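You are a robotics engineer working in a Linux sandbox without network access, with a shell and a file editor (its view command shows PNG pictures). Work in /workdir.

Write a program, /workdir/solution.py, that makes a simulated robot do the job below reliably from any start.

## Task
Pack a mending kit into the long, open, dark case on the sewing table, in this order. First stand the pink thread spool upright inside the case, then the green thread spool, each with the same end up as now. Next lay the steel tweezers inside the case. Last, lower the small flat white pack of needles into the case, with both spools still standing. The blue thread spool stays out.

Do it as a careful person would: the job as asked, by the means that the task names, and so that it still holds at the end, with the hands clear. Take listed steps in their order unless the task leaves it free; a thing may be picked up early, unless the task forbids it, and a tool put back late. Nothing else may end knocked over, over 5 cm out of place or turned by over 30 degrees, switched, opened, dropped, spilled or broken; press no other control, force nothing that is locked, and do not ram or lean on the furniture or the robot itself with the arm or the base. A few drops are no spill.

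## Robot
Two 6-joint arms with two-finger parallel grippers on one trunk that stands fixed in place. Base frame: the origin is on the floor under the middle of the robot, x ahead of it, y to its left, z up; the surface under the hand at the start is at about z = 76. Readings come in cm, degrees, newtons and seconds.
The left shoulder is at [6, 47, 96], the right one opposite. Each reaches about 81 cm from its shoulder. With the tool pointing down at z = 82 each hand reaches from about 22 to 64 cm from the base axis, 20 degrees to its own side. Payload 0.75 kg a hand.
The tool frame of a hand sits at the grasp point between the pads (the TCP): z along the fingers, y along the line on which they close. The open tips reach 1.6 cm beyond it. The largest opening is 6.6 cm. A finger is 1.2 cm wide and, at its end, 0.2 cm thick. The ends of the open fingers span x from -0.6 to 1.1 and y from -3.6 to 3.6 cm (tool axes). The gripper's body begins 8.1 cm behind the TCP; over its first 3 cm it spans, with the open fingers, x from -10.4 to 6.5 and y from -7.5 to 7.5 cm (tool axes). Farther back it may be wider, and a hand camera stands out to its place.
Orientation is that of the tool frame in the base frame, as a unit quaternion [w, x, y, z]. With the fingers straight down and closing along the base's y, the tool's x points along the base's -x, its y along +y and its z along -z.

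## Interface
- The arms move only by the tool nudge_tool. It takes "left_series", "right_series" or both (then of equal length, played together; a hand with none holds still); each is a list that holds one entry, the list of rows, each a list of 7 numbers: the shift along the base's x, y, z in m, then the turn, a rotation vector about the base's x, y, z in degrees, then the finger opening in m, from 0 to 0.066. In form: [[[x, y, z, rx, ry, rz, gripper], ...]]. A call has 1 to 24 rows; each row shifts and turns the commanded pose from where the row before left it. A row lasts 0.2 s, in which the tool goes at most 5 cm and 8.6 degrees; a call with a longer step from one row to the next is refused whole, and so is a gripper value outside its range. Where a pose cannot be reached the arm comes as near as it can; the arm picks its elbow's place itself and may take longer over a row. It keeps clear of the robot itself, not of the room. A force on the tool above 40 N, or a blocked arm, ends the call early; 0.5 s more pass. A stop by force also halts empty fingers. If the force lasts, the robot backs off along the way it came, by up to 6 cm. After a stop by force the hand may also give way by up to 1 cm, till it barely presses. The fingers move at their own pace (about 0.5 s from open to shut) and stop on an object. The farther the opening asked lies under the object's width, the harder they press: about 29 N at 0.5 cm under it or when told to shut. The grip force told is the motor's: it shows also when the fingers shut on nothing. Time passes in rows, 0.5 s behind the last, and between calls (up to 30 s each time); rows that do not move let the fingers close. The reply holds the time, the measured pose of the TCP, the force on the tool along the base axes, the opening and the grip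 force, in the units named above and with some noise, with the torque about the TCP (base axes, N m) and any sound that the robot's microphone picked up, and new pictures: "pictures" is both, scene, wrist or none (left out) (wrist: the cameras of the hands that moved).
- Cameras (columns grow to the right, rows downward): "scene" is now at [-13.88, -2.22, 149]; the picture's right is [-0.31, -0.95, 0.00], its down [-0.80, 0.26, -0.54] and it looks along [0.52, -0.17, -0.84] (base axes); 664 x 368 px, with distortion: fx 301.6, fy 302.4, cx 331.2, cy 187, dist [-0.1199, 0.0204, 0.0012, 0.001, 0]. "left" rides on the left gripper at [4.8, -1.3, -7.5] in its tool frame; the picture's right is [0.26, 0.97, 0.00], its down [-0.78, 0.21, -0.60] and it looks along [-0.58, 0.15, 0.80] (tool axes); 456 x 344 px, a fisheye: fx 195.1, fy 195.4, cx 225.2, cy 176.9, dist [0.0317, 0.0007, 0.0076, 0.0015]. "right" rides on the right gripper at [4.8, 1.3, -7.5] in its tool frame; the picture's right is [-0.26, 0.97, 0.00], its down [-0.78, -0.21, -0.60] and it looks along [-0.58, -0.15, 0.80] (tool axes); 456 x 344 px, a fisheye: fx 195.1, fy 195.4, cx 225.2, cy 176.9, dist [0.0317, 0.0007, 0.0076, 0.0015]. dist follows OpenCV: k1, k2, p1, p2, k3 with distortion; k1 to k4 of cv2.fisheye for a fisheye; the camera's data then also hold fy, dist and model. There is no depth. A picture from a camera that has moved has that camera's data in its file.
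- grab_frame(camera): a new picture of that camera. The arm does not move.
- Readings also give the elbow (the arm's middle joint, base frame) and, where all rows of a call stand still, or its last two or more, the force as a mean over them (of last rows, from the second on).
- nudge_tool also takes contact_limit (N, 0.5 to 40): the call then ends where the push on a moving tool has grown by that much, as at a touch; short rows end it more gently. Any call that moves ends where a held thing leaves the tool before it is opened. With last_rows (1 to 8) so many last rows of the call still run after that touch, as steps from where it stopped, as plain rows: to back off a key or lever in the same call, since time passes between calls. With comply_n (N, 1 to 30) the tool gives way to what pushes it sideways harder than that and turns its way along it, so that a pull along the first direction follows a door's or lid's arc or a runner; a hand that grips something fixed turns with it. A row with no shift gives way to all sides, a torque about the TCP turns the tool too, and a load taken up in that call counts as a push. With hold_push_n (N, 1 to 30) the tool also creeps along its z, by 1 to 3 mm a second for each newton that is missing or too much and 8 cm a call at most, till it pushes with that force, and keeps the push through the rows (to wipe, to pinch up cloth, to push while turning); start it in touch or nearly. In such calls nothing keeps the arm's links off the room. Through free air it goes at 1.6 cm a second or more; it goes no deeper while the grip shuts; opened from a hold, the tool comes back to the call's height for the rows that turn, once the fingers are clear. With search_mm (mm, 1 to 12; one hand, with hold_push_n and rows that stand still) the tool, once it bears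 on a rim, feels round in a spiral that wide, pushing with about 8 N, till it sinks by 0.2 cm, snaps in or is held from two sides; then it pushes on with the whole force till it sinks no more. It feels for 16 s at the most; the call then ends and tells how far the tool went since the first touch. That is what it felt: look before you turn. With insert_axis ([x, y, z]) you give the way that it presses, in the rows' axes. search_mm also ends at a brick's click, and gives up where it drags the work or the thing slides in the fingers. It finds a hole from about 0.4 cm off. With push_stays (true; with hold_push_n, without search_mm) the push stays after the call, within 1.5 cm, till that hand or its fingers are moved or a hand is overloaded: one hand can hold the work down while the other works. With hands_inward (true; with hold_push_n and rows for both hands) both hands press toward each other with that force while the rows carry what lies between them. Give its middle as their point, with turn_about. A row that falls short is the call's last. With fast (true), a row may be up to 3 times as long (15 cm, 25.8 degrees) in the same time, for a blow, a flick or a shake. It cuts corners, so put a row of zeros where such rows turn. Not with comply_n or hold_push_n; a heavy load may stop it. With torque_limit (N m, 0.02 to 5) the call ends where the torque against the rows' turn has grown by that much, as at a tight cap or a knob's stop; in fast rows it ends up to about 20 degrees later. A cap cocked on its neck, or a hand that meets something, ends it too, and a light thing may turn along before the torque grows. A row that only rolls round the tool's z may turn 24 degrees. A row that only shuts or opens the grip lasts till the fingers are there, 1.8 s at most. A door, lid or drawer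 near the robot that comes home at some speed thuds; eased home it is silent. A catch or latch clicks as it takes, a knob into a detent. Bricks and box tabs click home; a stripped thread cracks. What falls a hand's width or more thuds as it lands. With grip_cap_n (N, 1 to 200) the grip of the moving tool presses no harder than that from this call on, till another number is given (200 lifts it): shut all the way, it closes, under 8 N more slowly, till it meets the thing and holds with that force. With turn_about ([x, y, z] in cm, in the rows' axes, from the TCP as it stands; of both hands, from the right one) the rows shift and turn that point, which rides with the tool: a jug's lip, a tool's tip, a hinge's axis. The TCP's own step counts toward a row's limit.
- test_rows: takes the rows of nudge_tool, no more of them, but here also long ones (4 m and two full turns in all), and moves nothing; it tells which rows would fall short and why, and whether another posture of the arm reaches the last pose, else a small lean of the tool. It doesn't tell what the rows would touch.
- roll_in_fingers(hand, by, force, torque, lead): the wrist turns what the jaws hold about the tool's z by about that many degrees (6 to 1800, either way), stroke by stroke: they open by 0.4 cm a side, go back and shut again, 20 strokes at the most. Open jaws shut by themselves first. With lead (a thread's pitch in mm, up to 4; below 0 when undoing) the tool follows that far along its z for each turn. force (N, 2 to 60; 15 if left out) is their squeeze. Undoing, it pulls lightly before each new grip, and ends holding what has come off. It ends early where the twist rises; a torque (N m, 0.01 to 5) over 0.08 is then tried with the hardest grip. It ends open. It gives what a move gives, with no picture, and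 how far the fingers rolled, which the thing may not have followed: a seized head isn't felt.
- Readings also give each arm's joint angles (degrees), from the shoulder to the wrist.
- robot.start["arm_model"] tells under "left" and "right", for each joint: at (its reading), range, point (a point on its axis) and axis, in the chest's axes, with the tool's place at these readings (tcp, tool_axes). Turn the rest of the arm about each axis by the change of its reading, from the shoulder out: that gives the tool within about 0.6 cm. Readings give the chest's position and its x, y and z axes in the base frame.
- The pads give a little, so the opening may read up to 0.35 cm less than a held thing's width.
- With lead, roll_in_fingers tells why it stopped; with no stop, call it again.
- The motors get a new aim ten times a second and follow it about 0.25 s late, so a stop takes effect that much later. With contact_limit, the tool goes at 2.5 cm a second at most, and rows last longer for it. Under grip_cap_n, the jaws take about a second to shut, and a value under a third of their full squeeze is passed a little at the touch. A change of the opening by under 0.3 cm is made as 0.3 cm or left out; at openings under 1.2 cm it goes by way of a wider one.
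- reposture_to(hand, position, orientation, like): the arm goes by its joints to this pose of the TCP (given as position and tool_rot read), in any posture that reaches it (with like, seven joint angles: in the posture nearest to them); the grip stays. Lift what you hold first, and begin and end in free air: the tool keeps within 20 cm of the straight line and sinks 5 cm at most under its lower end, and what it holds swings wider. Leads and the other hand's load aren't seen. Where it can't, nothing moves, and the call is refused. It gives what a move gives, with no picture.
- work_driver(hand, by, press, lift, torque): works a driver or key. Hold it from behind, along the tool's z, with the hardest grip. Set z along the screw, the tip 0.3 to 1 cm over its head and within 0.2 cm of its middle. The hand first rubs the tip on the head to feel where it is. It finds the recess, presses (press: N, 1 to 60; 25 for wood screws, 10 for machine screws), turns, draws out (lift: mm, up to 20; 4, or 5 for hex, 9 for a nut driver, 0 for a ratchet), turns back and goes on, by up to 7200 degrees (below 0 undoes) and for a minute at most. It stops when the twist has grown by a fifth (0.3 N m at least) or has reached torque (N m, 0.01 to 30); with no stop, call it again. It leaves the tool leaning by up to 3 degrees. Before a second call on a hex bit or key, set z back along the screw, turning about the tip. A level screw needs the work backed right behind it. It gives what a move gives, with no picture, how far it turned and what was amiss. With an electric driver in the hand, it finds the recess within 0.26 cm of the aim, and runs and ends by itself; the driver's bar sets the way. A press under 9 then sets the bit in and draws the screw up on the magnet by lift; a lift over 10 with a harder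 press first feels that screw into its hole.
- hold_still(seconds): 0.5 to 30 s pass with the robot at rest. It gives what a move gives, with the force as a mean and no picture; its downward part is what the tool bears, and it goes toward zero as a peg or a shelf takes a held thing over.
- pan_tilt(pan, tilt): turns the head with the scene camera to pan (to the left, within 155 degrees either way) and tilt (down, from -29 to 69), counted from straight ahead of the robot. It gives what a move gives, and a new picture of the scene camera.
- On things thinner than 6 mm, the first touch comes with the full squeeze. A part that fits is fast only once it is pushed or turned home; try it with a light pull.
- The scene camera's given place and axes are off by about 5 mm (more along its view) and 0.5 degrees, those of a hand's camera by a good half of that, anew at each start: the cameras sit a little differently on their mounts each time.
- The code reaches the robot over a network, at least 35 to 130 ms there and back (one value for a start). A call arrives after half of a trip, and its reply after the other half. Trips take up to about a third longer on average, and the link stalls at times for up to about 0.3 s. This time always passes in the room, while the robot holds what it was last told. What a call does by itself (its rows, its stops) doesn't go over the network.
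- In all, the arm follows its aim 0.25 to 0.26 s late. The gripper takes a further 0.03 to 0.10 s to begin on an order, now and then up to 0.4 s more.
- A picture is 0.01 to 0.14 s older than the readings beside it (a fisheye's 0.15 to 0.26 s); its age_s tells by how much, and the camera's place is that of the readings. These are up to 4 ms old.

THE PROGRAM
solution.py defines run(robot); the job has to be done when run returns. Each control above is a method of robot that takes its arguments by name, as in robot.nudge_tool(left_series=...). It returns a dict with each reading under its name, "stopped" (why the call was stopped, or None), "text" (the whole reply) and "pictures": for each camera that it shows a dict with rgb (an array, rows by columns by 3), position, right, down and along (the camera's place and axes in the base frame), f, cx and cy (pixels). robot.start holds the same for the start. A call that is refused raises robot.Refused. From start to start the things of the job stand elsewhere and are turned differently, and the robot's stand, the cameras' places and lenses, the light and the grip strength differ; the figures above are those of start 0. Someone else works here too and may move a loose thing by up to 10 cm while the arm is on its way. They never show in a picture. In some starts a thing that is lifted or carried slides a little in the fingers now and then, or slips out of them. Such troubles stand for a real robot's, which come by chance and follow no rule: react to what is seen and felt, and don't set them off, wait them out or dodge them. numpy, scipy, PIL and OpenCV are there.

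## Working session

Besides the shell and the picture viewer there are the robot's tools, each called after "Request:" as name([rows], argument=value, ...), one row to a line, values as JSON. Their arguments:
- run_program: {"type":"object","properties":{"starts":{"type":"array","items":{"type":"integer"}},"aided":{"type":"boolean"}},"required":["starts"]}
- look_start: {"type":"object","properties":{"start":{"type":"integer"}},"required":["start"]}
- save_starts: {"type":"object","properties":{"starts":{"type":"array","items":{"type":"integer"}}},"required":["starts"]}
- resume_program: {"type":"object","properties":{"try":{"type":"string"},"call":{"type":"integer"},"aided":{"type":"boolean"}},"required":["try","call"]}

Start 0 reads:
clock: 0.0
left_position: [32.77, 13.31, 103.17]
left_tool_rot: [-0.004, 0.001, 1.0, 0.004]
left_contact_force: [0.2, 0.2, 0.6]
left_moment: [0.02, -0.05, 0.0]
left_opening: 6.59
left_finger_force: 0.1
left_joint angles: [51.5, 14.5, 0.0, 76.3, 0.1, 90.0, 51.3]
left_elbow: [14.3, 36.61, 123.6]
right_position: [32.4, -14.27, 105.77]
right_tool_rot: [-0.003, -0.001, 1.0, -0.005]
right_contact_force: [-0.1, 0.3, -0.8]
right_moment: [-0.01, -0.03, -0.03]
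right_opening: 6.59
right_finger_force: 0.0
right_joint angles: [51.1, 12.6, 0.0, 74.1, 0.1, 94.0, 51.0]
right_elbow: [13.8, -37.39, 124.0]
chest position: [-0.01, 0.0, 95.99]
chest axes: [[1.0, 0.0, 0.0], [0.0, 1.0, 0.0], [0.0, 0.0, 1.0]]
head pan, tilt: [-18.1, 57.2]
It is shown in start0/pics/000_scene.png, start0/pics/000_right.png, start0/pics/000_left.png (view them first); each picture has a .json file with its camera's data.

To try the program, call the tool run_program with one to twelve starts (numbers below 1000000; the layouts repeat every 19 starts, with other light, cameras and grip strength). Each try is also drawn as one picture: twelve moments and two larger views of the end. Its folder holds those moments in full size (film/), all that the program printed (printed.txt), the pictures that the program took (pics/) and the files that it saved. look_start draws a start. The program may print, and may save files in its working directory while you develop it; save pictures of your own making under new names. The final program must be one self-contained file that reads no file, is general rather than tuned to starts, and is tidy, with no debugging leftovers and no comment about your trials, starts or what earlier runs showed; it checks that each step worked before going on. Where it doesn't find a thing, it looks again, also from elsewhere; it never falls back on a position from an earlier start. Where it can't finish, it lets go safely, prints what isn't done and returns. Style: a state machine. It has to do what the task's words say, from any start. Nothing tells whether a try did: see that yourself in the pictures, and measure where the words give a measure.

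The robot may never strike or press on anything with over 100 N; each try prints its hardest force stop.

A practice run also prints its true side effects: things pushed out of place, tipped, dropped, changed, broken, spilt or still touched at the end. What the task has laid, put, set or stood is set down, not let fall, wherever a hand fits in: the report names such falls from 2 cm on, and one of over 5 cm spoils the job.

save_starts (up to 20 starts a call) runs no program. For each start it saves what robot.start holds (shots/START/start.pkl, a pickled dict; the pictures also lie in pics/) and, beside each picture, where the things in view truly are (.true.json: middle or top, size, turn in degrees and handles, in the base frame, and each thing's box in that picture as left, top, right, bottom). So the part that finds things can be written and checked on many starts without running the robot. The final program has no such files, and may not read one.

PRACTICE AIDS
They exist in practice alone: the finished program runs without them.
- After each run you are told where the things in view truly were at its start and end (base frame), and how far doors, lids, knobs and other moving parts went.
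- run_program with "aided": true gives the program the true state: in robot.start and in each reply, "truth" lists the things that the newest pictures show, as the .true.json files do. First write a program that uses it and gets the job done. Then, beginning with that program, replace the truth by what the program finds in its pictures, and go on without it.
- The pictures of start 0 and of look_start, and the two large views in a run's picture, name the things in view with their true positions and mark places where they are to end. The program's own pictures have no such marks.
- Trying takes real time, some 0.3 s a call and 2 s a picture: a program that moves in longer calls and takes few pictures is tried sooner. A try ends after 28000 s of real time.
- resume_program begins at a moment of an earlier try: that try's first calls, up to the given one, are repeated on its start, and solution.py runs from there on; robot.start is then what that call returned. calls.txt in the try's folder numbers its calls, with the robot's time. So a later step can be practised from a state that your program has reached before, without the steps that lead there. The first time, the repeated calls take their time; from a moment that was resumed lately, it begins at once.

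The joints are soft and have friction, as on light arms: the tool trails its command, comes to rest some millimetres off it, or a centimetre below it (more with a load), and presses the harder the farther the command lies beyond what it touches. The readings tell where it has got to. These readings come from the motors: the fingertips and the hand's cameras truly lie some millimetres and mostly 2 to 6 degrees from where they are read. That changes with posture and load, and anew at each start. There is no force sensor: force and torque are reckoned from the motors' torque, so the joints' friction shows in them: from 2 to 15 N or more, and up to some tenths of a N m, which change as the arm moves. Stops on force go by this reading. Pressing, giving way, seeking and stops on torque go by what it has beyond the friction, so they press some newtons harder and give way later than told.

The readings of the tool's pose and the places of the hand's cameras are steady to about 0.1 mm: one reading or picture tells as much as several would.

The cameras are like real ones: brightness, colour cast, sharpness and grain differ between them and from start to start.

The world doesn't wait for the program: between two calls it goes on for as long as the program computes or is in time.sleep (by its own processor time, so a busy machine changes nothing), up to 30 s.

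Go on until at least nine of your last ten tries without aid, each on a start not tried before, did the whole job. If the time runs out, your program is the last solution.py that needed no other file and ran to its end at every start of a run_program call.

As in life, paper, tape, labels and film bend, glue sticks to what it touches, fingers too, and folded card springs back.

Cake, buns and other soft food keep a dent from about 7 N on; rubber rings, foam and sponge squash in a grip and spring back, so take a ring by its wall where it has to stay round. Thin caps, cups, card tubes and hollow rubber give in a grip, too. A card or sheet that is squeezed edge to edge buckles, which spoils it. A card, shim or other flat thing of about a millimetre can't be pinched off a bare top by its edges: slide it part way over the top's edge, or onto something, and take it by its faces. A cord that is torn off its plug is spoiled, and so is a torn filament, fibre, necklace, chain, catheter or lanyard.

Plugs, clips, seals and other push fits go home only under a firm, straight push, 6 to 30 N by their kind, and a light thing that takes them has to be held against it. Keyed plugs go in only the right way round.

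```bash
cd /workdir; ls -laR . | head -50; cat start0/pics/*.json; nproc; python3 -V; pip list 2>/dev/null | head -50
```

```text
.:
total 16
drwxr-xr-x  4 agent agent 4096 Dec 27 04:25 .
drwxr-xr-x 22 root  root  4096 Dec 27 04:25 ..
drwxr-xr-x  2 agent agent 4096 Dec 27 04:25 pics
drwxr-xr-x  3 agent agent 4096 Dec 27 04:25 start0

./pics:
total 8
drwxr-xr-x 2 agent agent 4096 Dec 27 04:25 .
drwxr-xr-x 4 agent agent 4096 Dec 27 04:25 ..

./start0:
total 12
drwxr-xr-x 3 agent agent 4096 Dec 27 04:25 .
drwxr-xr-x 4 agent agent 4096 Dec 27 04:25 ..
drwxr-xr-x 2 agent agent 4096 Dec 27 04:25 pics

./start0/pics:
total 784
drwxr-xr-x 2 agent agent   4096 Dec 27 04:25 .
drwxr-xr-x 3 agent agent   4096 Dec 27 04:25 ..
-rw-r--r-- 1 agent agent    271 Jan  1  1970 000_left.json
-rw-r--r-- 1 agent agent 212887 Jan  1  1970 000_left.png
-rw-r--r-- 1 agent agent    273 Jan  1  1970 000_right.json
-rw-r--r-- 1 agent agent 217875 Jan  1  1970 000_right.png
-rw-r--r-- 1 agent agent    273 Jan  1  1970 000_scene.json
-rw-r--r-- 1 agent agent 347893 Jan  1  1970 000_scene.png
{"position": [28.03, 12.15, 110.69], "right": [-0.2551, 0.9669, 0.0107], "down": [0.7812, 0.1995, 0.5917], "along": [0.5699, 0.1593, -0.8061], "f": 195.1, "cx": 225.2, "cy": 176.9, "fy": 195.4, "dist": [0.0317, 0.0007, 0.0076, 0.0015], "model": "fisheye", "age_s": 0.224}{"position": [27.65, -12.92, 113.21], "right": [0.2544, 0.967, -0.0093], "down": [0.7802, -0.1996, 0.5929], "along": [0.5714, -0.1581, -0.8053], "f": 195.1, "cx": 225.2, "cy": 176.9, "fy": 195.4, "dist": [0.0317, 0.0007, 0.0076, 0.0015], "model": "fisheye", "age_s": 0.223}{"position": [-13.88, -2.22, 149.0], "right": [-0.3103, -0.9506, 0.0], "down": [-0.7989, 0.2607, -0.542], "along": [0.5153, -0.1682, -0.8404], "f": 301.6, "cx": 331.2, "cy": 187.0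, "fy": 302.4, "dist": [-0.1199, 0.0204, 0.0012, 0.001, 0], "model": "radial", "age_s": 0.041}2
Python 3.13.15
```

View /workdir/start0/pics/000_scene.png

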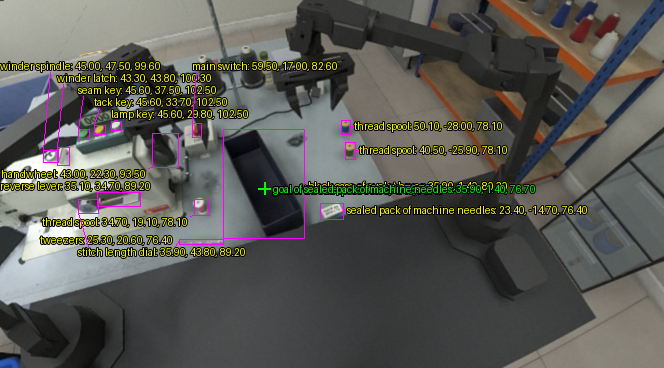

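View /workdir/start0/pics/000_right.png

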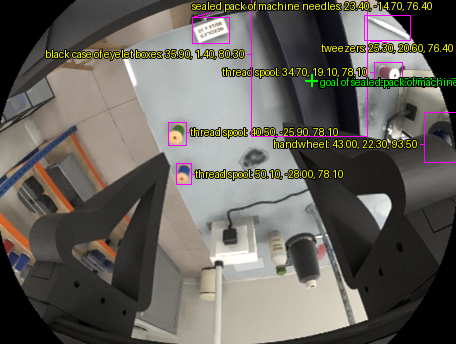

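View /workdir/start0/pics/000_left.png

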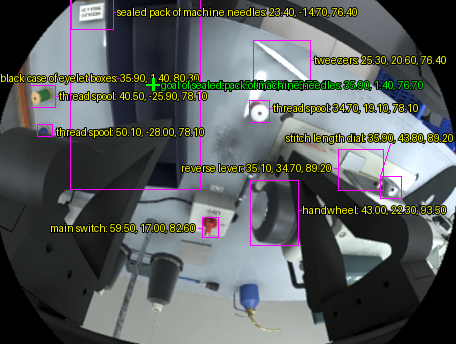

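Request:
save_starts(starts=[0,1,2,3,4,5,6,7,8,9,10,11,12,13,14,15,16,17,18,19])

```text
shots/0: start.pkl, pics/000_scene.true.json, pics/000_right.true.json, pics/000_left.true.json
shots/1: start.pkl, pics/000_scene.true.json, pics/000_right.true.json, pics/000_left.true.json
shots/2: start.pkl, pics/000_scene.true.json, pics/000_right.true.json, pics/000_left.true.json
shots/3: start.pkl, pics/000_scene.true.json, pics/000_right.true.json, pics/000_left.true.json
shots/4: start.pkl, pics/000_scene.true.json, pics/000_right.true.json, pics/000_left.true.json
shots/5: start.pkl, pics/000_scene.true.json, pics/000_right.true.json, pics/000_left.true.json
shots/6: start.pkl, pics/000_scene.true.json, pics/000_right.true.json, pics/000_left.true.json
shots/7: start.pkl, pics/000_scene.true.json, pics/000_right.true.json, pics/000_left.true.json
shots/8: start.pkl, pics/000_scene.true.json, pics/000_right.true.json, pics/000_left.true.json
shots/9: start.pkl, pics/000_scene.true.json, pics/000_right.true.json, pics/000_left.true.json
shots/10: start.pkl, pics/000_scene.true.json, pics/000_right.true.json, pics/000_left.true.json
shots/11: start.pkl, pics/000_scene.true.json, pics/000_right.true.json, pics/000_left.true.json
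shots/12: start.pkl, pics/000_scene.true.json, pics/000_right.true.json, pics/000_left.true.json
shots/13: start.pkl, pics/000_scene.true.json, pics/000_right.true.json, pics/000_left.true.json
shots/14: start.pkl, pics/000_scene.true.json, pics/000_right.true.json, pics/000_left.true.json
shots/15: start.pkl, pics/000_scene.true.json, pics/000_right.true.json, pics/000_left.true.json
shots/16: start.pkl, pics/000_scene.true.json, pics/000_right.true.json, pics/000_left.true.json
shots/17: start.pkl, pics/000_scene.true.json, pics/000_right.true.json, pics/000_left.true.json
shots/18: start.pkl, pics/000_scene.true.json, pics/000_right.true.json, pics/000_left.true.json
shots/19: start.pkl, pics/000_scene.true.json, pics/000_right.true.json, pics/000_left.true.json
```

```bash
cd /workdir; ls -R shots/0; cat shots/0/pics/000_scene.true.json; echo; python3 -c "
import pickle,pprint
d=pickle.load(open('shots/0/start.pkl','rb'))
for k,v in d.items():
    if k=='pictures':
        for c,p in v.items():
            print(c,{a:(b if a!='rgb' else b.shape) for a,b in p.items()})
    else: print(k,':',v)
"; python3 -c "
import cv2,scipy,numpy,PIL; print(cv2.__version__,scipy.__version__,numpy.__version__,PIL.__version__)"; python3 -c "import matplotlib"; python3 -c "import sklearn"; python3 -c "import torch"; free -g
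```

```text
shots/0:
pics
start.pkl

shots/0/pics:
000_left.json
000_left.png
000_left.true.json
000_right.json
000_right.png
000_right.true.json
000_scene.json
000_scene.png
000_scene.true.json
{"time_s": 0.0, "things": [{"name": "thread spool", "centre": [34.7, 19.1, 78.1], "size": [2.8, 2.8, 4.3], "yaw": 91.0, "tilt": 0, "foot_top_z": [76.0, 80.3], "box": [194, 199, 209, 215]}, {"name": "eyelet case", "top": [35.9, 1.4, 76.4], "size": [30.2, 9.7], "yaw": 11.0}, {"name": "thread spool", "centre": [40.5, -25.9, 78.1], "size": [2.8, 2.8, 4.3], "yaw": -2.0, "tilt": 0, "foot_top_z": [76.0, 80.3], "box": [345, 142, 355, 159]}, {"name": "tweezers", "centre": [25.3, 20.6, 76.4], "size": [12.0, 0.9, 0.8], "yaw": -107.0, "tilt": 0, "foot_top_z": [76.0, 76.7], "box": [179, 239, 223, 244]}, {"name": "black case of eyelet boxes", "centre": [35.9, 1.4, 80.3], "size": [31.0, 10.5, 8.6], "yaw": 11.0, "tilt": 0, "foot_top_z": [76.0, 84.6], "box": [223, 129, 304, 238]}, {"name": "sealed pack of machine needles", "centre": [23.4, -14.7, 76.4], "size": [3.0, 5.5, 0.8], "yaw": -173.0, "tilt": 0, "foot_top_z": [76.0, 76.8], "box": [320, 203, 343, 219]}, {"name": "handwheel", "centre": [43.0, 22.3, 93.5], "handles": [[43.0, 21.9, 93.5]], "moves": "turns", "axis": [0.0, -1.0, 0.0], "pivot": [43.0, 24.3, 93.5], "now": 0.0, "shut_open": [0.0, 360.0], "box": [152, 133, 178, 167]}, {"name": "lamp key", "centre": [45.6, 29.8, 102.5], "handles": [[45.6, 29.8, 102.9]], "moves": "slides", "axis": [0.0, 0.0, -1.0], "now": -0.0, "shut_open": [0.0, 0.3], "box": [111, 121, 121, 130]}, {"name": "tack key", "centre": [45.6, 33.7, 102.5], "handles": [[45.6, 33.7, 102.9]], "moves": "slides", "axis": [0.0, 0.0, -1.0], "now": -0.0, "shut_open": [0.0, 0.3], "box": [94, 125, 105, 134]}, {"name": "reverse lever",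 "centre": [35.1, 34.7, 89.2], "handles": [[34.4, 32.5, 89.6]], "moves": "turns", "axis": [1.0, 0.0, 0.0], "pivot": [36.0, 40.5, 89.2], "now": -0.0, "shut_open": [0.0, 22.0], "box": [97, 192, 140, 206]}, {"name": "seam key", "centre": [45.6, 37.5, 102.5], "handles": [[45.6, 37.5, 102.9]], "moves": "slides", "axis": [0.0, 0.0, -1.0], "now": -0.0, "shut_open": [0.0, 0.3], "box": [78, 129, 89, 139]}, {"name": "winder latch", "centre": [43.3, 43.8, 100.3], "handles": [[41.8, 43.8, 100.5]], "moves": "turns", "axis": [0.0, 0.0, -1.0], "pivot": [45.0, 43.8, 99.0], "now": 0.0, "shut_open": [0.0, 48.0], "box": [57, 147, 69, 165]}, {"name": "stitch length dial", "centre": [35.9, 43.8, 89.2], "handles": [[35.8, 43.8, 89.2]], "moves": "turns", "axis": [1.0, 0.0, 0.0], "pivot": [35.8, 43.8, 89.2], "now": 90.0, "shut_open": [0.0, 180.0], "box": [78, 199, 98, 213]}, {"name": "main switch", "centre": [59.5, 17.0, 82.6], "handles": [[59.5, 17.0, 83.1]], "moves": "turns", "axis": [0.0, 0.0, 1.0], "pivot": [59.5, 17.0, 81.6], "now": 180.0, "shut_open": [0.0, 180.0], "box": [192, 123, 201, 137]}, {"name": "thread spool", "centre": [50.1, -28.0, 78.1], "size": [2.8, 2.8, 4.3], "yaw": -90.0, "tilt": 0, "foot_top_z": [76.0, 80.3], "box": [341, 120, 350, 134]}, {"name": "winder spindle", "centre": [45.0, 47.5, 99.6], "moves": "turns", "axis": [0.0, 0.0, 1.0], "pivot": [45.0, 47.5, 99.2], "now": 0.0, "shut_open": [0.0, 360.0], "box": [43, 150, 58, 162]}]}
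stopped : None
text : clock: 0.0
left_position: [32.77, 13.31, 103.17]
left_tool_rot: [-0.004, 0.001, 1.0, 0.004]
left_contact_force: [0.2, 0.2, 0.6]
left_moment: [0.02, -0.05, 0.0]
left_opening: 6.59
left_finger_force: 0.1
left_joint angles: [51.5, 14.5, 0.0, 76.3, 0.1, 90.0, 51.3]
left_elbow: [14.3, 36.61, 123.6]
right_position: [32.4, -14.27, 105.77]
right_tool_rot: [-0.003, -0.001, 1.0, -0.005]
right_contact_force: [-0.1, 0.3, -0.8]
right_moment: [-0.01, -0.03, -0.03]
right_opening: 6.59
right_finger_force: 0.0
right_joint angles: [51.1, 12.6, 0.0, 74.1, 0.1, 94.0, 51.0]
right_elbow: [13.8, -37.39, 124.0]
chest position: [-0.01, 0.0, 95.99]
chest axes: [[1.0, 0.0, 0.0], [0.0, 1.0, 0.0], [0.0, 0.0, 1.0]]
head pan, tilt: [-18.1, 57.2]
clock : 0.0
left_position : [32.77, 13.31, 103.17]
left_tool_rot : [-0.004, 0.001, 1.0, 0.004]
left_contact_force : [0.2, 0.2, 0.6]
left_moment : [0.02, -0.05, 0.0]
left_opening : 6.59
left_finger_force : 0.1
left_joint angles : [51.5, 14.5, 0.0, 76.3, 0.1, 90.0, 51.3]
left_elbow : [14.3, 36.61, 123.6]
right_position : [32.4, -14.27, 105.77]
right_tool_rot : [-0.003, -0.001, 1.0, -0.005]
right_contact_force : [-0.1, 0.3, -0.8]
right_moment : [-0.01, -0.03, -0.03]
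right_opening : 6.59
right_finger_force : 0.0
right_joint angles : [51.1, 12.6, 0.0, 74.1, 0.1, 94.0, 51.0]
right_elbow : [13.8, -37.39, 124.0]
chest position : [-0.01, 0.0, 95.99]
chest axes : [[1.0, 0.0, 0.0], [0.0, 1.0, 0.0], [0.0, 0.0, 1.0]]
head pan, tilt : [-18.1, 57.2]
scene {'position': array([-13.88,  -2.22, 149.  ]), 'right': array([-0.3103, -0.9506,  0.    ]), 'down': array([-0.7989,  0.2607, -0.542 ]), 'along': array([ 0.5153, -0.1682, -0.8404]), 'f': 301.6, 'cx': 331.2, 'cy': 187.0, 'fy': 302.4, 'dist': array([-0.1199,  0.0204,  0.0012,  0.001 ,  0.    ]), 'model': 'radial', 'age_s': 0.041, 'rgb': (368, 664, 3)}
right {'position': array([ 27.65, -12.92, 113.21]), 'right': array([ 0.2544,  0.967 , -0.0093]), 'down': array([ 0.7802, -0.1996,  0.5929]), 'along': array([ 0.5714, -0.1581, -0.8053]), 'f': 195.1, 'cx': 225.2, 'cy': 176.9, 'fy': 195.4, 'dist': array([0.0317, 0.0007, 0.0076, 0.0015]), 'model': 'fisheye', 'age_s': 0.223, 'rgb': (344, 456, 3)}
left {'position': array([ 28.03,  12.15, 110.69]), 'right': array([-0.2551,  0.9669,  0.0107]), 'down': array([0.7812, 0.1995, 0.5917]), 'along': array([ 0.5699,  0.1593, -0.8061]), 'f': 195.1, 'cx': 225.2, 'cy': 176.9, 'fy': 195.4, 'dist': array([0.0317, 0.0007, 0.0076, 0.0015]), 'model': 'fisheye', 'age_s': 0.224, 'rgb': (344, 456, 3)}
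arm_model : {'left': {'at': [51.46, 14.5, 0.0, 76.26, 0.12, 89.96, 51.33], 'range': [[-175.0, 175.0], [-104.0, 70.0], [0.0, 0.0], [2.0, 178.0], [-175.0, 175.0], [-105.0, 126.0], [-175.0, 175.0]], 'point': [[6.0, 47.0, -4.81], [6.0, 47.0, 0.0], [6.0, 47.0, 0.0], [14.27, 36.62, 27.55], [26.73, 20.97, 27.29], [32.96, 13.15, 27.16], [32.86, 13.24, 16.68]], 'axis': [[0.0, 0.0, -1.0], [0.7822, 0.6231, 0.0], [0.0, 0.0, 0.0], [0.7822, 0.6231, 0.0], [-0.623, 0.7821, 0.0133], [0.7822, 0.6231, -0.0021], [0.0095, -0.0085, 0.9999]], 'slides': [False, False, False, False, False, False, False], 'tcp': [32.78, 13.32, 7.18], 'tool_axes': [[-1.0, 0.0014, 0.0087], [0.0015, 1.0, 0.0085], [-0.0087, 0.0085, -0.9999]]}, 'right': {'at': [51.09, 12.57, 0.0, 74.1, 0.06, 93.98, 50.98], 'range': [[-175.0, 175.0], [-104.0, 70.0], [0.0, 0.0], [2.0, 178.0], [-175.0, 175.0], [-105.0, 126.0], [-175.0, 175.0]], 'point': [[6.0, -47.0, -4.8], [6.0, -47.0, 0.0], [6.0, -47.0, 0.0], [13.75, -37.4, 27.98], [26.29, -21.86, 29.15], [32.56, -14.09, 29.73], [32.48, -14.17, 19.25]], 'axis': [[0.0, 0.0, 1.0], [-0.7782, 0.628, 0.0], [0.0, 0.0, 0.0], [-0.7782, 0.628, 0.0], [0.627, 0.7769, 0.0581], [-0.7782, 0.628, 0.0011], [-0.008, -0.0081, -0.9999]], 'slides': [False, False, False, False, False, False, False], 'tcp': [32.41, -14.25, 9.76], 'tool_axes': [[-1.0, -0.0012, 0.0072], [-0.0012, 1.0, -0.0081], [-0.0072, -0.0081, -0.9999]]}}
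4.12.0 1.16.1 2.3.5 12.3.0
               total        used        free      shared  buff/cache   available
Mem:               3           0           3           0           0           3
Swap:              0           0           0Traceback (most recent call last):
  File "<string>", line 1, in <module>
    import matplotlib
ModuleNotFoundError: No module named 'matplotlib'
Traceback (most recent call last):
  File "<string>", line 1, in <module>
    import sklearn
ModuleNotFoundError: No module named 'sklearn'
Traceback (most recent call last):
  File "<string>", line 1, in <module>
    import torch
ModuleNotFoundError: No module named 'torch'
```

```bash
cd /workdir; cat > tab.py <<'E'
import json,pickle
for s in range(20):
    d=pickle.load(open(f'shots/{s}/start.pkl','rb'))
    T={}
    for c in ('scene','left','right'):
        for t in json.load(open(f'shots/{s}/pics/000_{c}.true.json'))['things']:
            k=(t['name'],tuple(t.get('centre',t.get('top'))))
            T.setdefault(k,[t,''])[1]+=c[0]
    print('---',s,d['left_position'],d['right_position'],d['head pan, tilt'],d['pictures']['scene']['position'], d['pictures']['scene']['f'],d['pictures']['left']['f'])
    for k,(t,c) in sorted(T.items()):
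        if 'moves' in t and t['name'] not in('handwheel','main switch'): continue
        print('  ',t['name'][:22].ljust(22),k[1],t.get('size'),t.get('yaw'),t.get('foot_top_z'),c)
E
python3 tab.py
```

```text
--- 0 [32.77, 13.31, 103.17] [32.4, -14.27, 105.77] [-18.1, 57.2] [-13.88  -2.22 149.  ] 301.6 195.1
   black case of eyelet b (35.9, 1.4, 80.3) [31.0, 10.5, 8.6] 11.0 [76.0, 84.6] slr
   eyelet case            (35.9, 1.4, 76.4) [30.2, 9.7] 11.0 None slr
   handwheel              (43.0, 22.3, 93.5) None None None slr
   main switch            (59.5, 17.0, 82.6) None None None slr
   sealed pack of machine (23.4, -14.7, 76.4) [3.0, 5.5, 0.8] -173.0 [76.0, 76.8] slr
   thread spool           (34.7, 19.1, 78.1) [2.8, 2.8, 4.3] 91.0 [76.0, 80.3] slr
   thread spool           (40.5, -25.9, 78.1) [2.8, 2.8, 4.3] -2.0 [76.0, 80.3] slr
   thread spool           (50.1, -28.0, 78.1) [2.8, 2.8, 4.3] -90.0 [76.0, 80.3] slr
   tweezers               (25.3, 20.6, 76.4) [12.0, 0.9, 0.8] -107.0 [76.0, 76.7] slr
--- 1 [28.26, 6.58, 106.36] [31.27, -27.86, 113.02] [5.5, 59.8] [-13.87   0.66 148.67] 347.2 195.1
   black case of eyelet b (48.6, -9.0, 80.3) [31.0, 10.5, 8.6] 90.0 [76.0, 84.6] slr
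   eyelet case            (48.6, -9.0, 76.4) [30.2, 9.7] 90.0 None slr
   handwheel              (43.0, 17.3, 93.5) None None None slr
   main switch            (59.5, 12.0, 82.6) None None None slr
   sealed pack of machine (26.0, -29.0, 76.4) [3.0, 5.5, 0.8] -145.0 [76.0, 76.8] slr
   thread spool           (31.6, -1.7, 78.1) [2.8, 2.8, 4.3] 88.0 [76.0, 80.3] slr
   thread spool           (40.4, -31.0, 78.1) [2.8, 2.8, 4.3] 162.0 [76.0, 80.3] slr
   thread spool           (48.9, -33.0, 78.1) [2.8, 2.8, 4.3] -90.0 [76.0, 80.3] slr
   tweezers               (25.5, 13.3, 76.4) [12.0, 0.9, 0.8] 108.0 [76.0, 76.7] slr
--- 2 [17.34, 81.12, 109.6] [39.6, -46.98, 103.69] [35.8, 38.8] [-13.52   5.18 151.59] 283.0 195.1
   black case of eyelet b (73.3, 60.5, 80.3) [31.0, 10.5, 8.6] -32.0 [76.0, 84.6] slr
   eyelet case            (73.3, 60.5, 76.4) [30.2, 9.7] -32.0 None slr
   sealed pack of machine (59.6, 47.9, 76.4) [3.0, 5.5, 0.8] -105.0 [76.0, 76.8] slr
   thread spool           (53.7, 74.7, 78.1) [2.8, 2.8, 4.3] 48.0 [76.0, 80.3] slr
   thread spool           (68.4, 33.7, 78.1) [2.8, 2.8, 4.3] -97.0 [76.0, 80.3] slr
   tweezers               (44.5, 56.9, 76.4) [12.0, 0.9, 0.8] -29.0 [76.0, 76.7] slr
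--- 3 [31.93, 15.41, 105.98] [33.38, -11.8, 103.17] [-14.4, 51.7] [-13.19  -1.92 149.7 ] 329.4 195.1
   black case of eyelet b (39.0, 1.0, 80.3) [31.0, 10.5, 8.6] 175.0 [76.0, 84.6] slr
   eyelet case            (39.0, 1.0, 76.4) [30.2, 9.7] 175.0 None slr
   handwheel              (43.0, 22.3, 93.5) None None None slr
   main switch            (59.5, 17.0, 82.6) None None None slr
   sealed pack of machine (32.8, -22.5, 76.4) [3.0, 5.5, 0.8] -4.0 [76.0, 76.8] slr
   thread spool           (40.0, 14.5, 78.1) [2.8, 2.8, 4.3] -98.0 [76.0, 80.3] slr
   thread spool           (44.9, -14.4, 78.1) [2.8, 2.8, 4.3] -129.0 [76.0, 80.3] slr
   thread spool           (50.3, -28.0, 78.1) [2.8, 2.8, 4.3] -90.0 [76.0, 80.3] slr
   tweezers               (25.1, 13.7, 76.4) [12.0, 0.9, 0.8] 137.0 [76.0, 76.7] slr
--- 4 [33.66, 11.16, 103.18] [32.21, -14.74, 103.17] [-11.8, 45.5] [-12.53  -1.7  150.58] 298.8 195.1
   black case of eyelet b (49.1, -5.7, 80.3) [31.0, 10.5, 8.6] -93.0 [76.0, 84.6] slr
   handwheel              (43.0, 22.3, 93.5) None None None slr
   main switch            (59.5, 17.0, 82.6) None None None slr
   sealed pack of machine (28.8, -14.0, 76.4) [3.0, 5.5, 0.8] 8.0 [76.0, 76.8] slr
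   thread spool           (25.9, 12.1, 78.1) [2.8, 2.8, 4.3] -170.0 [76.0, 80.3] slr
   thread spool           (36.0, -18.6, 78.1) [2.8, 2.8, 4.3] 159.0 [76.0, 80.3] slr
   thread spool           (50.5, -28.0, 78.1) [2.8, 2.8, 4.3] -90.0 [76.0, 80.3] slr
   tweezers               (29.1, 7.5, 76.4) [12.0, 0.9, 0.8] -11.0 [76.0, 76.7] slr
--- 5 [32.11, 15.09, 106.54] [27.21, -10.11, 107.47] [8.7, 44.7] [-12.38   1.27 150.71] 343.4 195.1
   black case of eyelet b (53.2, 0.0, 80.3) [31.0, 10.5, 8.6] -90.0 [76.0, 84.6] slr
   handwheel              (48.0, 27.3, 93.5) None None None slr
   main switch            (64.5, 22.0, 82.6) None None None slr
   sealed pack of machine (42.7, 5.1, 76.4) [3.0, 5.5, 0.8] -129.0 [76.0, 76.8] slr
   thread spool           (42.5, -12.8, 78.1) [2.8, 2.8, 4.3] 162.0 [76.0, 80.3] slr
   thread spool           (47.9, 23.0, 78.1) [2.8, 2.8, 4.3] -164.0 [76.0, 80.3] slr
   thread spool           (57.2, -23.0, 78.1) [2.8, 2.8, 4.3] -90.0 [76.0, 80.3] slr
   tweezers               (33.0, 18.5, 76.4) [12.0, 0.9, 0.8] 6.0 [76.0, 76.7] slr
--- 6 [32.86, 13.22, 103.11] [26.75, -11.16, 108.9] [-2.8, 56.4] [-13.45  -0.36 149.09] 329.3 195.1
   black case of eyelet b (48.3, -2.5, 80.3) [31.0, 10.5, 8.6] 88.0 [76.0, 84.6] slr
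   handwheel              (48.0, 27.3, 93.5) None None None slr
   main switch            (64.5, 22.0, 82.6) None None None slr
   sealed pack of machine (34.0, -11.8, 76.4) [3.0, 5.5, 0.8] 80.0 [76.0, 76.8] slr
   thread spool           (28.7, -20.7, 78.1) [2.8, 2.8, 4.3] -59.0 [76.0, 80.3] slr
   thread spool           (38.8, 6.2, 78.1) [2.8, 2.8, 4.3] -25.0 [76.0, 80.3] slr
   thread spool           (55.5, -23.0, 78.1) [2.8, 2.8, 4.3] -90.0 [76.0, 80.3] slr
   tweezers               (41.0, 23.3, 76.4) [12.0, 0.9, 0.8] -120.0 [76.0, 76.7] slr
--- 7 [27.9, 8.0, 106.47] [35.4, -22.25, 103.26] [16.5, 48.0] [-12.92   2.31 150.22] 301.7 195.1
   black case of eyelet b (45.7, -2.4, 80.3) [31.0, 10.5, 8.6] -90.0 [76.0, 84.6] slr
   eyelet case            (45.7, -2.4, 76.4) [30.2, 9.7] -90.0 None slr
   handwheel              (43.0, 22.3, 93.5) None None None slr
   main switch            (59.5, 17.0, 82.6) None None None slr
   sealed pack of machine (29.0, -4.8, 76.4) [3.0, 5.5, 0.8] 88.0 [76.0, 76.8] slr
   switch box plug        (68.7, -21.0, 84.0) [3.6, 4.0, 4.3] -90.0 [82.0, 86.0] slr
   thread cone            (71.5, -3.5, 92.9) [7.3, 7.3, 11.8] -90.0 [87.0, 98.8] slr
   thread spool           (23.4, -22.8, 78.1) [2.8, 2.8, 4.3] -34.0 [76.0, 80.3] slr
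   thread spool           (26.6, 14.9, 78.1) [2.8, 2.8, 4.3] 85.0 [76.0, 80.3] slr
   thread spool           (51.0, -28.0, 78.1) [2.8, 2.8, 4.3] -90.0 [76.0, 80.3] slr
   tweezers               (23.3, 5.6, 76.4) [12.0, 0.9, 0.8] 83.0 [76.0, 76.7] slr
--- 8 [30.05, 18.78, 110.09] [28.01, -7.5, 106.14] [-1.2, 56.7] [-13.48  -0.15 149.05] 289.3 195.1
   black case of eyelet b (54.2, 1.3, 80.3) [31.0, 10.5, 8.6] -86.0 [76.0, 84.6] slr
   handwheel              (48.0, 27.3, 93.5) None None None slr
   main switch            (64.5, 22.0, 82.6) None None None slr
   sealed pack of machine (28.9, 5.3, 76.4) [3.0, 5.5, 0.8] -176.0 [76.0, 76.8] slr
   thread spool           (30.4, -10.8, 78.1) [2.8, 2.8, 4.3] 107.0 [76.0, 80.3] slr
   thread spool           (36.5, 13.0, 78.1) [2.8, 2.8, 4.3] -161.0 [76.0, 80.3] slr
   thread spool           (55.9, -23.0, 78.1) [2.8, 2.8, 4.3] -90.0 [76.0, 80.3] slr
   tweezers               (38.6, 25.4, 76.4) [12.0, 0.9, 0.8] -79.0 [76.0, 76.7] slr
--- 9 [38.31, 22.95, 103.24] [32.59, -13.78, 103.21] [-1.2, 55.9] [-13.39  -0.15 149.15] 308.9 195.1
   black case of eyelet b (56.1, 0.2, 80.3) [31.0, 10.5, 8.6] -98.0 [76.0, 84.6] slr
   handwheel              (48.0, 27.3, 93.5) None None None slr
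   main switch            (64.5, 22.0, 82.6) None None None slr
   sealed pack of machine (37.8, -14.7, 76.4) [3.0, 5.5, 0.8] -38.0 [76.0, 76.8] slr
   thread spool           (43.2, -6.6, 78.1) [2.8, 2.8, 4.3] -18.0 [76.0, 80.3] slr
   thread spool           (54.7, 23.2, 78.1) [2.8, 2.8, 4.3] 35.0 [76.0, 80.3] slr
   thread spool           (56.6, -23.0, 78.1) [2.8, 2.8, 4.3] -90.0 [76.0, 80.3] slr
   tweezers               (31.3, 18.6, 76.4) [12.0, 0.9, 0.8] 112.0 [76.0, 76.7] slr
--- 10 [33.82, 10.66, 103.16] [28.15, -21.53, 114.21] [7.4, 55.7] [-13.42   0.95 149.18] 302.1 195.1
   black case of eyelet b (52.8, -0.9, 80.3) [31.0, 10.5, 8.6] -85.0 [76.0, 84.6] slr
   handwheel              (48.0, 17.3, 93.5) None None None slr
   main switch            (64.5, 12.0, 82.6) None None None slr
   sealed pack of machine (29.7, -24.9, 76.4) [3.0, 5.5, 0.8] -164.0 [76.0, 76.8] slr
   thread cone            (76.5, 4.5, 92.9) [7.3, 7.3, 11.8] -90.0 [87.0, 98.8] slr
   thread spool           (37.2, -25.6, 78.1) [2.8, 2.8, 4.3] -146.0 [76.0, 80.3] slr
   thread spool           (41.3, 6.6, 78.1) [2.8, 2.8, 4.3] -25.0 [76.0, 80.3] slr
   tweezers               (30.0, 0.9, 76.4) [12.0, 0.9, 0.8] -120.0 [76.0, 76.7] slr
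--- 11 [33.37, 11.85, 103.09] [35.91, -21.48, 103.29] [-25.6, 55.5] [-14.06  -3.17 149.2 ] 296.5 195.1
   black case of eyelet b (51.5, -5.9, 80.3) [31.0, 10.5, 8.6] -86.0 [76.0, 84.6] slr
   handwheel              (43.0, 22.3, 93.5) None None None slr
   main switch            (59.5, 17.0, 82.6) None None None slr
   sealed pack of machine (36.7, -15.4, 76.4) [3.0, 5.5, 0.8] 16.0 [76.0, 76.8] slr
   switch box plug        (68.7, -21.0, 84.0) [3.6, 4.0, 4.3] -90.0 [82.0, 86.0] slr
   thread spool           (29.9, -24.7, 78.1) [2.8, 2.8, 4.3] 56.0 [76.0, 80.3] slr
   thread spool           (46.0, 16.4, 78.1) [2.8, 2.8, 4.3] 131.0 [76.0, 80.3] slr
   thread spool           (55.0, -30.0, 78.1) [2.8, 2.8, 4.3] -90.0 [76.0, 80.3] slr
   tweezers               (27.0, 15.3, 76.4) [12.0, 0.9, 0.8] 133.0 [76.0, 76.7] slr
--- 12 [29.08, 20.21, 110.51] [28.49, -5.41, 105.24] [-2.6, 43.7] [-12.22  -0.39 150.85] 307.1 195.1
   black case of eyelet b (45.0, 6.5, 80.3) [31.0, 10.5, 8.6] 173.0 [76.0, 84.6] slr
   eyelet case            (45.0, 6.5, 76.4) [30.2, 9.7] 173.0 None slr
   handwheel              (48.0, 27.3, 93.5) None None None slr
   sealed pack of machine (42.0, -12.8, 76.4) [3.0, 5.5, 0.8] -78.0 [76.0, 76.8] slr
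   thread spool           (47.5, 25.2, 78.1) [2.8, 2.8, 4.3] -104.0 [76.0, 80.3] slr
   thread spool           (50.8, -8.1, 78.1) [2.8, 2.8, 4.3] 78.0 [76.0, 80.3] slr
   thread spool           (55.4, -23.0, 78.1) [2.8, 2.8, 4.3] -90.0 [76.0, 80.3] slr
   tweezers               (32.2, 21.1, 76.4) [12.0, 0.9, 0.8] -23.0 [76.0, 76.7] slr
--- 13 [31.15, 16.82, 106.62] [27.69, -8.56, 109.63] [-19.6, 60.3] [-14.29  -2.29 148.61] 273.7 195.1
   black case of eyelet b (47.0, 4.1, 80.3) [31.0, 10.5, 8.6] 91.0 [76.0, 84.6] slr
   handwheel              (43.0, 27.3, 93.5) None None None slr
   main switch            (59.5, 22.0, 82.6) None None None slr
   sealed pack of machine (32.8, 7.1, 76.4) [3.0, 5.5, 0.8] -177.0 [76.0, 76.8] slr
   thread cone            (71.5, 14.5, 92.9) [7.3, 7.3, 11.8] -90.0 [87.0, 98.8] slr
   thread spool           (34.5, -18.0, 78.1) [2.8, 2.8, 4.3] -82.0 [76.0, 80.3] slr
   thread spool           (42.4, 23.4, 78.1) [2.8, 2.8, 4.3] -143.0 [76.0, 80.3] slr
   thread spool           (50.3, -23.0, 78.1) [2.8, 2.8, 4.3] -90.0 [76.0, 80.3] slr
   tweezers               (34.1, 22.7, 76.4) [12.0, 0.9, 0.8] -58.0 [76.0, 76.7] slr
--- 14 [32.69, 13.78, 105.15] [35.89, -21.44, 103.25] [-15.5, 55.4] [-13.6   -1.98 149.21] 295.5 195.1
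   black case of eyelet b (55.5, -10.1, 80.3) [31.0, 10.5, 8.6] -79.0 [76.0, 84.6] slr
   handwheel              (48.0, 17.3, 93.5) None None None slr
   main switch            (64.5, 12.0, 82.6) None None None slr
   sealed pack of machine (31.4, -6.3, 76.4) [3.0, 5.5, 0.8] -160.0 [76.0, 76.8] slr
   thread spool           (38.9, -15.4, 78.1) [2.8, 2.8, 4.3] -8.0 [76.0, 80.3] slr
   thread spool           (41.4, 9.1, 78.1) [2.8, 2.8, 4.3] 61.0 [76.0, 80.3] slr
   thread spool           (53.1, -33.0, 78.1) [2.8, 2.8, 4.3] -90.0 [76.0, 80.3] slr
   tweezers               (34.6, 12.6, 76.4) [12.0, 0.9, 0.8] -99.0 [76.0, 76.7] slr
--- 15 [31.59, 16.11, 109.66] [32.22, -14.63, 106.07] [17.3, 57.4] [-13.88   2.12 148.97] 342.9 195.1
   black case of eyelet b (47.6, -1.9, 80.3) [31.0, 10.5, 8.6] 71.0 [76.0, 84.6] slr
   handwheel              (43.0, 27.3, 93.5) None None None slr
   main switch            (59.5, 22.0, 82.6) None None None slr
   sealed pack of machine (30.9, 1.7, 76.4) [3.0, 5.5, 0.8] -83.0 [76.0, 76.8] slr
   thread spool           (25.2, -16.9, 78.1) [2.8, 2.8, 4.3] 105.0 [76.0, 80.3] slr
   thread spool           (32.2, 8.6, 78.1) [2.8, 2.8, 4.3] -180.0 [76.0, 80.3] slr
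   thread spool           (48.0, -23.0, 78.1) [2.8, 2.8, 4.3] -90.0 [76.0, 80.3] slr
   tweezers               (26.0, 17.0, 76.4) [12.0, 0.9, 0.8] 114.0 [76.0, 76.7] slr
--- 16 [26.4, 11.94, 108.68] [35.02, -22.92, 108.18] [6.8, 55.4] [-13.39   0.88 149.22] 315.6 195.1
   black case of eyelet b (51.0, -3.0, 80.3) [31.0, 10.5, 8.6] -90.0 [76.0, 84.6] slr
   handwheel              (43.0, 22.3, 93.5) None None None slr
   main switch            (59.5, 17.0, 82.6) None None None slr
   sealed pack of machine (25.9, -16.2, 76.4) [3.0, 5.5, 0.8] -75.0 [76.0, 76.8] slr
   switch box plug        (68.7, -21.0, 84.0) [3.6, 4.0, 4.3] -90.0 [82.0, 86.0] slr
   thread spool           (37.6, -19.2, 78.1) [2.8, 2.8, 4.3] -85.0 [76.0, 80.3] slr
   thread spool           (41.9, 11.1, 78.1) [2.8, 2.8, 4.3] 41.0 [76.0, 80.3] slr
   thread spool           (55.0, -26.0, 78.1) [2.8, 2.8, 4.3] -90.0 [76.0, 80.3] slr
   tweezers               (34.3, 10.3, 76.4) [12.0, 0.9, 0.8] 124.0 [76.0, 76.7] slr
--- 17 [27.84, 8.22, 105.47] [30.58, -17.91, 112.2] [9.1, 62.5] [-14.24   1.04 148.36] 284.5 195.1
   black case of eyelet b (43.4, 0.0, 80.3) [31.0, 10.5, 8.6] 89.0 [76.0, 84.6] slr
   eyelet case            (43.4, 0.0, 76.4) [30.2, 9.7] 89.0 None slr
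   handwheel              (43.0, 22.3, 93.5) None None None slr
   main switch            (59.5, 17.0, 82.6) None None None slr
   sealed pack of machine (32.3, -6.8, 76.4) [3.0, 5.5, 0.8] -83.0 [76.0, 76.8] slr
   thread spool           (29.2, 1.9, 78.1) [2.8, 2.8, 4.3] -1.0 [76.0, 80.3] slr
   thread spool           (29.5, -18.2, 78.1) [2.8, 2.8, 4.3] -58.0 [76.0, 80.3] slr
   thread spool           (48.3, -28.0, 78.1) [2.8, 2.8, 4.3] -90.0 [76.0, 80.3] slr
   tweezers               (25.3, 15.7, 76.4) [12.0, 0.9, 0.8] 39.0 [76.0, 76.7] slr
--- 18 [27.47, 9.32, 106.98] [32.34, -14.51, 103.18] [-18.1, 51.2] [-13.28  -2.42 149.77] 344.5 195.1
   black case of eyelet b (52.7, -4.4, 80.3) [31.0, 10.5, 8.6] 110.0 [76.0, 84.6] slr
   handwheel              (53.0, 22.3, 93.5) None None None slr
   sealed pack of machine (33.8, -0.4, 76.4) [3.0, 5.5, 0.8] 50.0 [76.0, 76.8] slr
   thread spool           (34.0, -17.9, 78.1) [2.8, 2.8, 4.3] -24.0 [76.0, 80.3] slr
   thread spool           (46.7, 18.9, 78.1) [2.8, 2.8, 4.3] 9.0 [76.0, 80.3] slr
   thread spool           (59.9, -28.0, 78.1) [2.8, 2.8, 4.3] -90.0 [76.0, 80.3] slr
   tweezers               (33.2, 19.2, 76.4) [12.0, 0.9, 0.8] -106.0 [76.0, 76.7] slr
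--- 19 [32.83, 13.22, 105.98] [27.06, -10.49, 110.21] [-6.5, 60.7] [-13.98  -0.76 148.57] 356.3 195.1
   black case of eyelet b (35.9, 1.4, 80.3) [31.0, 10.5, 8.6] 11.0 [76.0, 84.6] slr
   eyelet case            (35.9, 1.4, 76.4) [30.2, 9.7] 11.0 None slr
   handwheel              (43.0, 22.3, 93.5) None None None slr
   main switch            (59.5, 17.0, 82.6) None None None slr
   sealed pack of machine (23.4, -14.7, 76.4) [3.0, 5.5, 0.8] -173.0 [76.0, 76.8] slr
   thread cone            (71.5, 9.5, 92.9) [7.3, 7.3, 11.8] -90.0 [87.0, 98.8] slr
   thread spool           (34.7, 19.1, 78.1) [2.8, 2.8, 4.3] 91.0 [76.0, 80.3] slr
   thread spool           (40.5, -25.9, 78.1) [2.8, 2.8, 4.3] -2.0 [76.0, 80.3] slr
   tweezers               (25.3, 20.6, 76.4) [12.0, 0.9, 0.8] -107.0 [76.0, 76.7] slr
```

```bash
cd /workdir; mkdir -p v; python3 -c "
import pickle,numpy as np,cv2
for g in range(0,20,6):
    ims=[]
    for s in range(g,min(g+6,20)):
        d=pickle.load(open(f'shots/{s}/start.pkl','rb'))
        im=d['pictures']['scene']['rgb'][:,:,::-1].copy()
        cv2.putText(im,str(s),(5,25),0,0.8,(0,255,255),2)
        ims.append(im)
    while len(ims)<6: ims.append(ims[0]*0)
    cv2.imwrite(f'v/scene{g}.png',np.vstack([np.hstack(ims[i:i+2]) for i in (0,2,4)]))
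"
```

```text
(no output)
```

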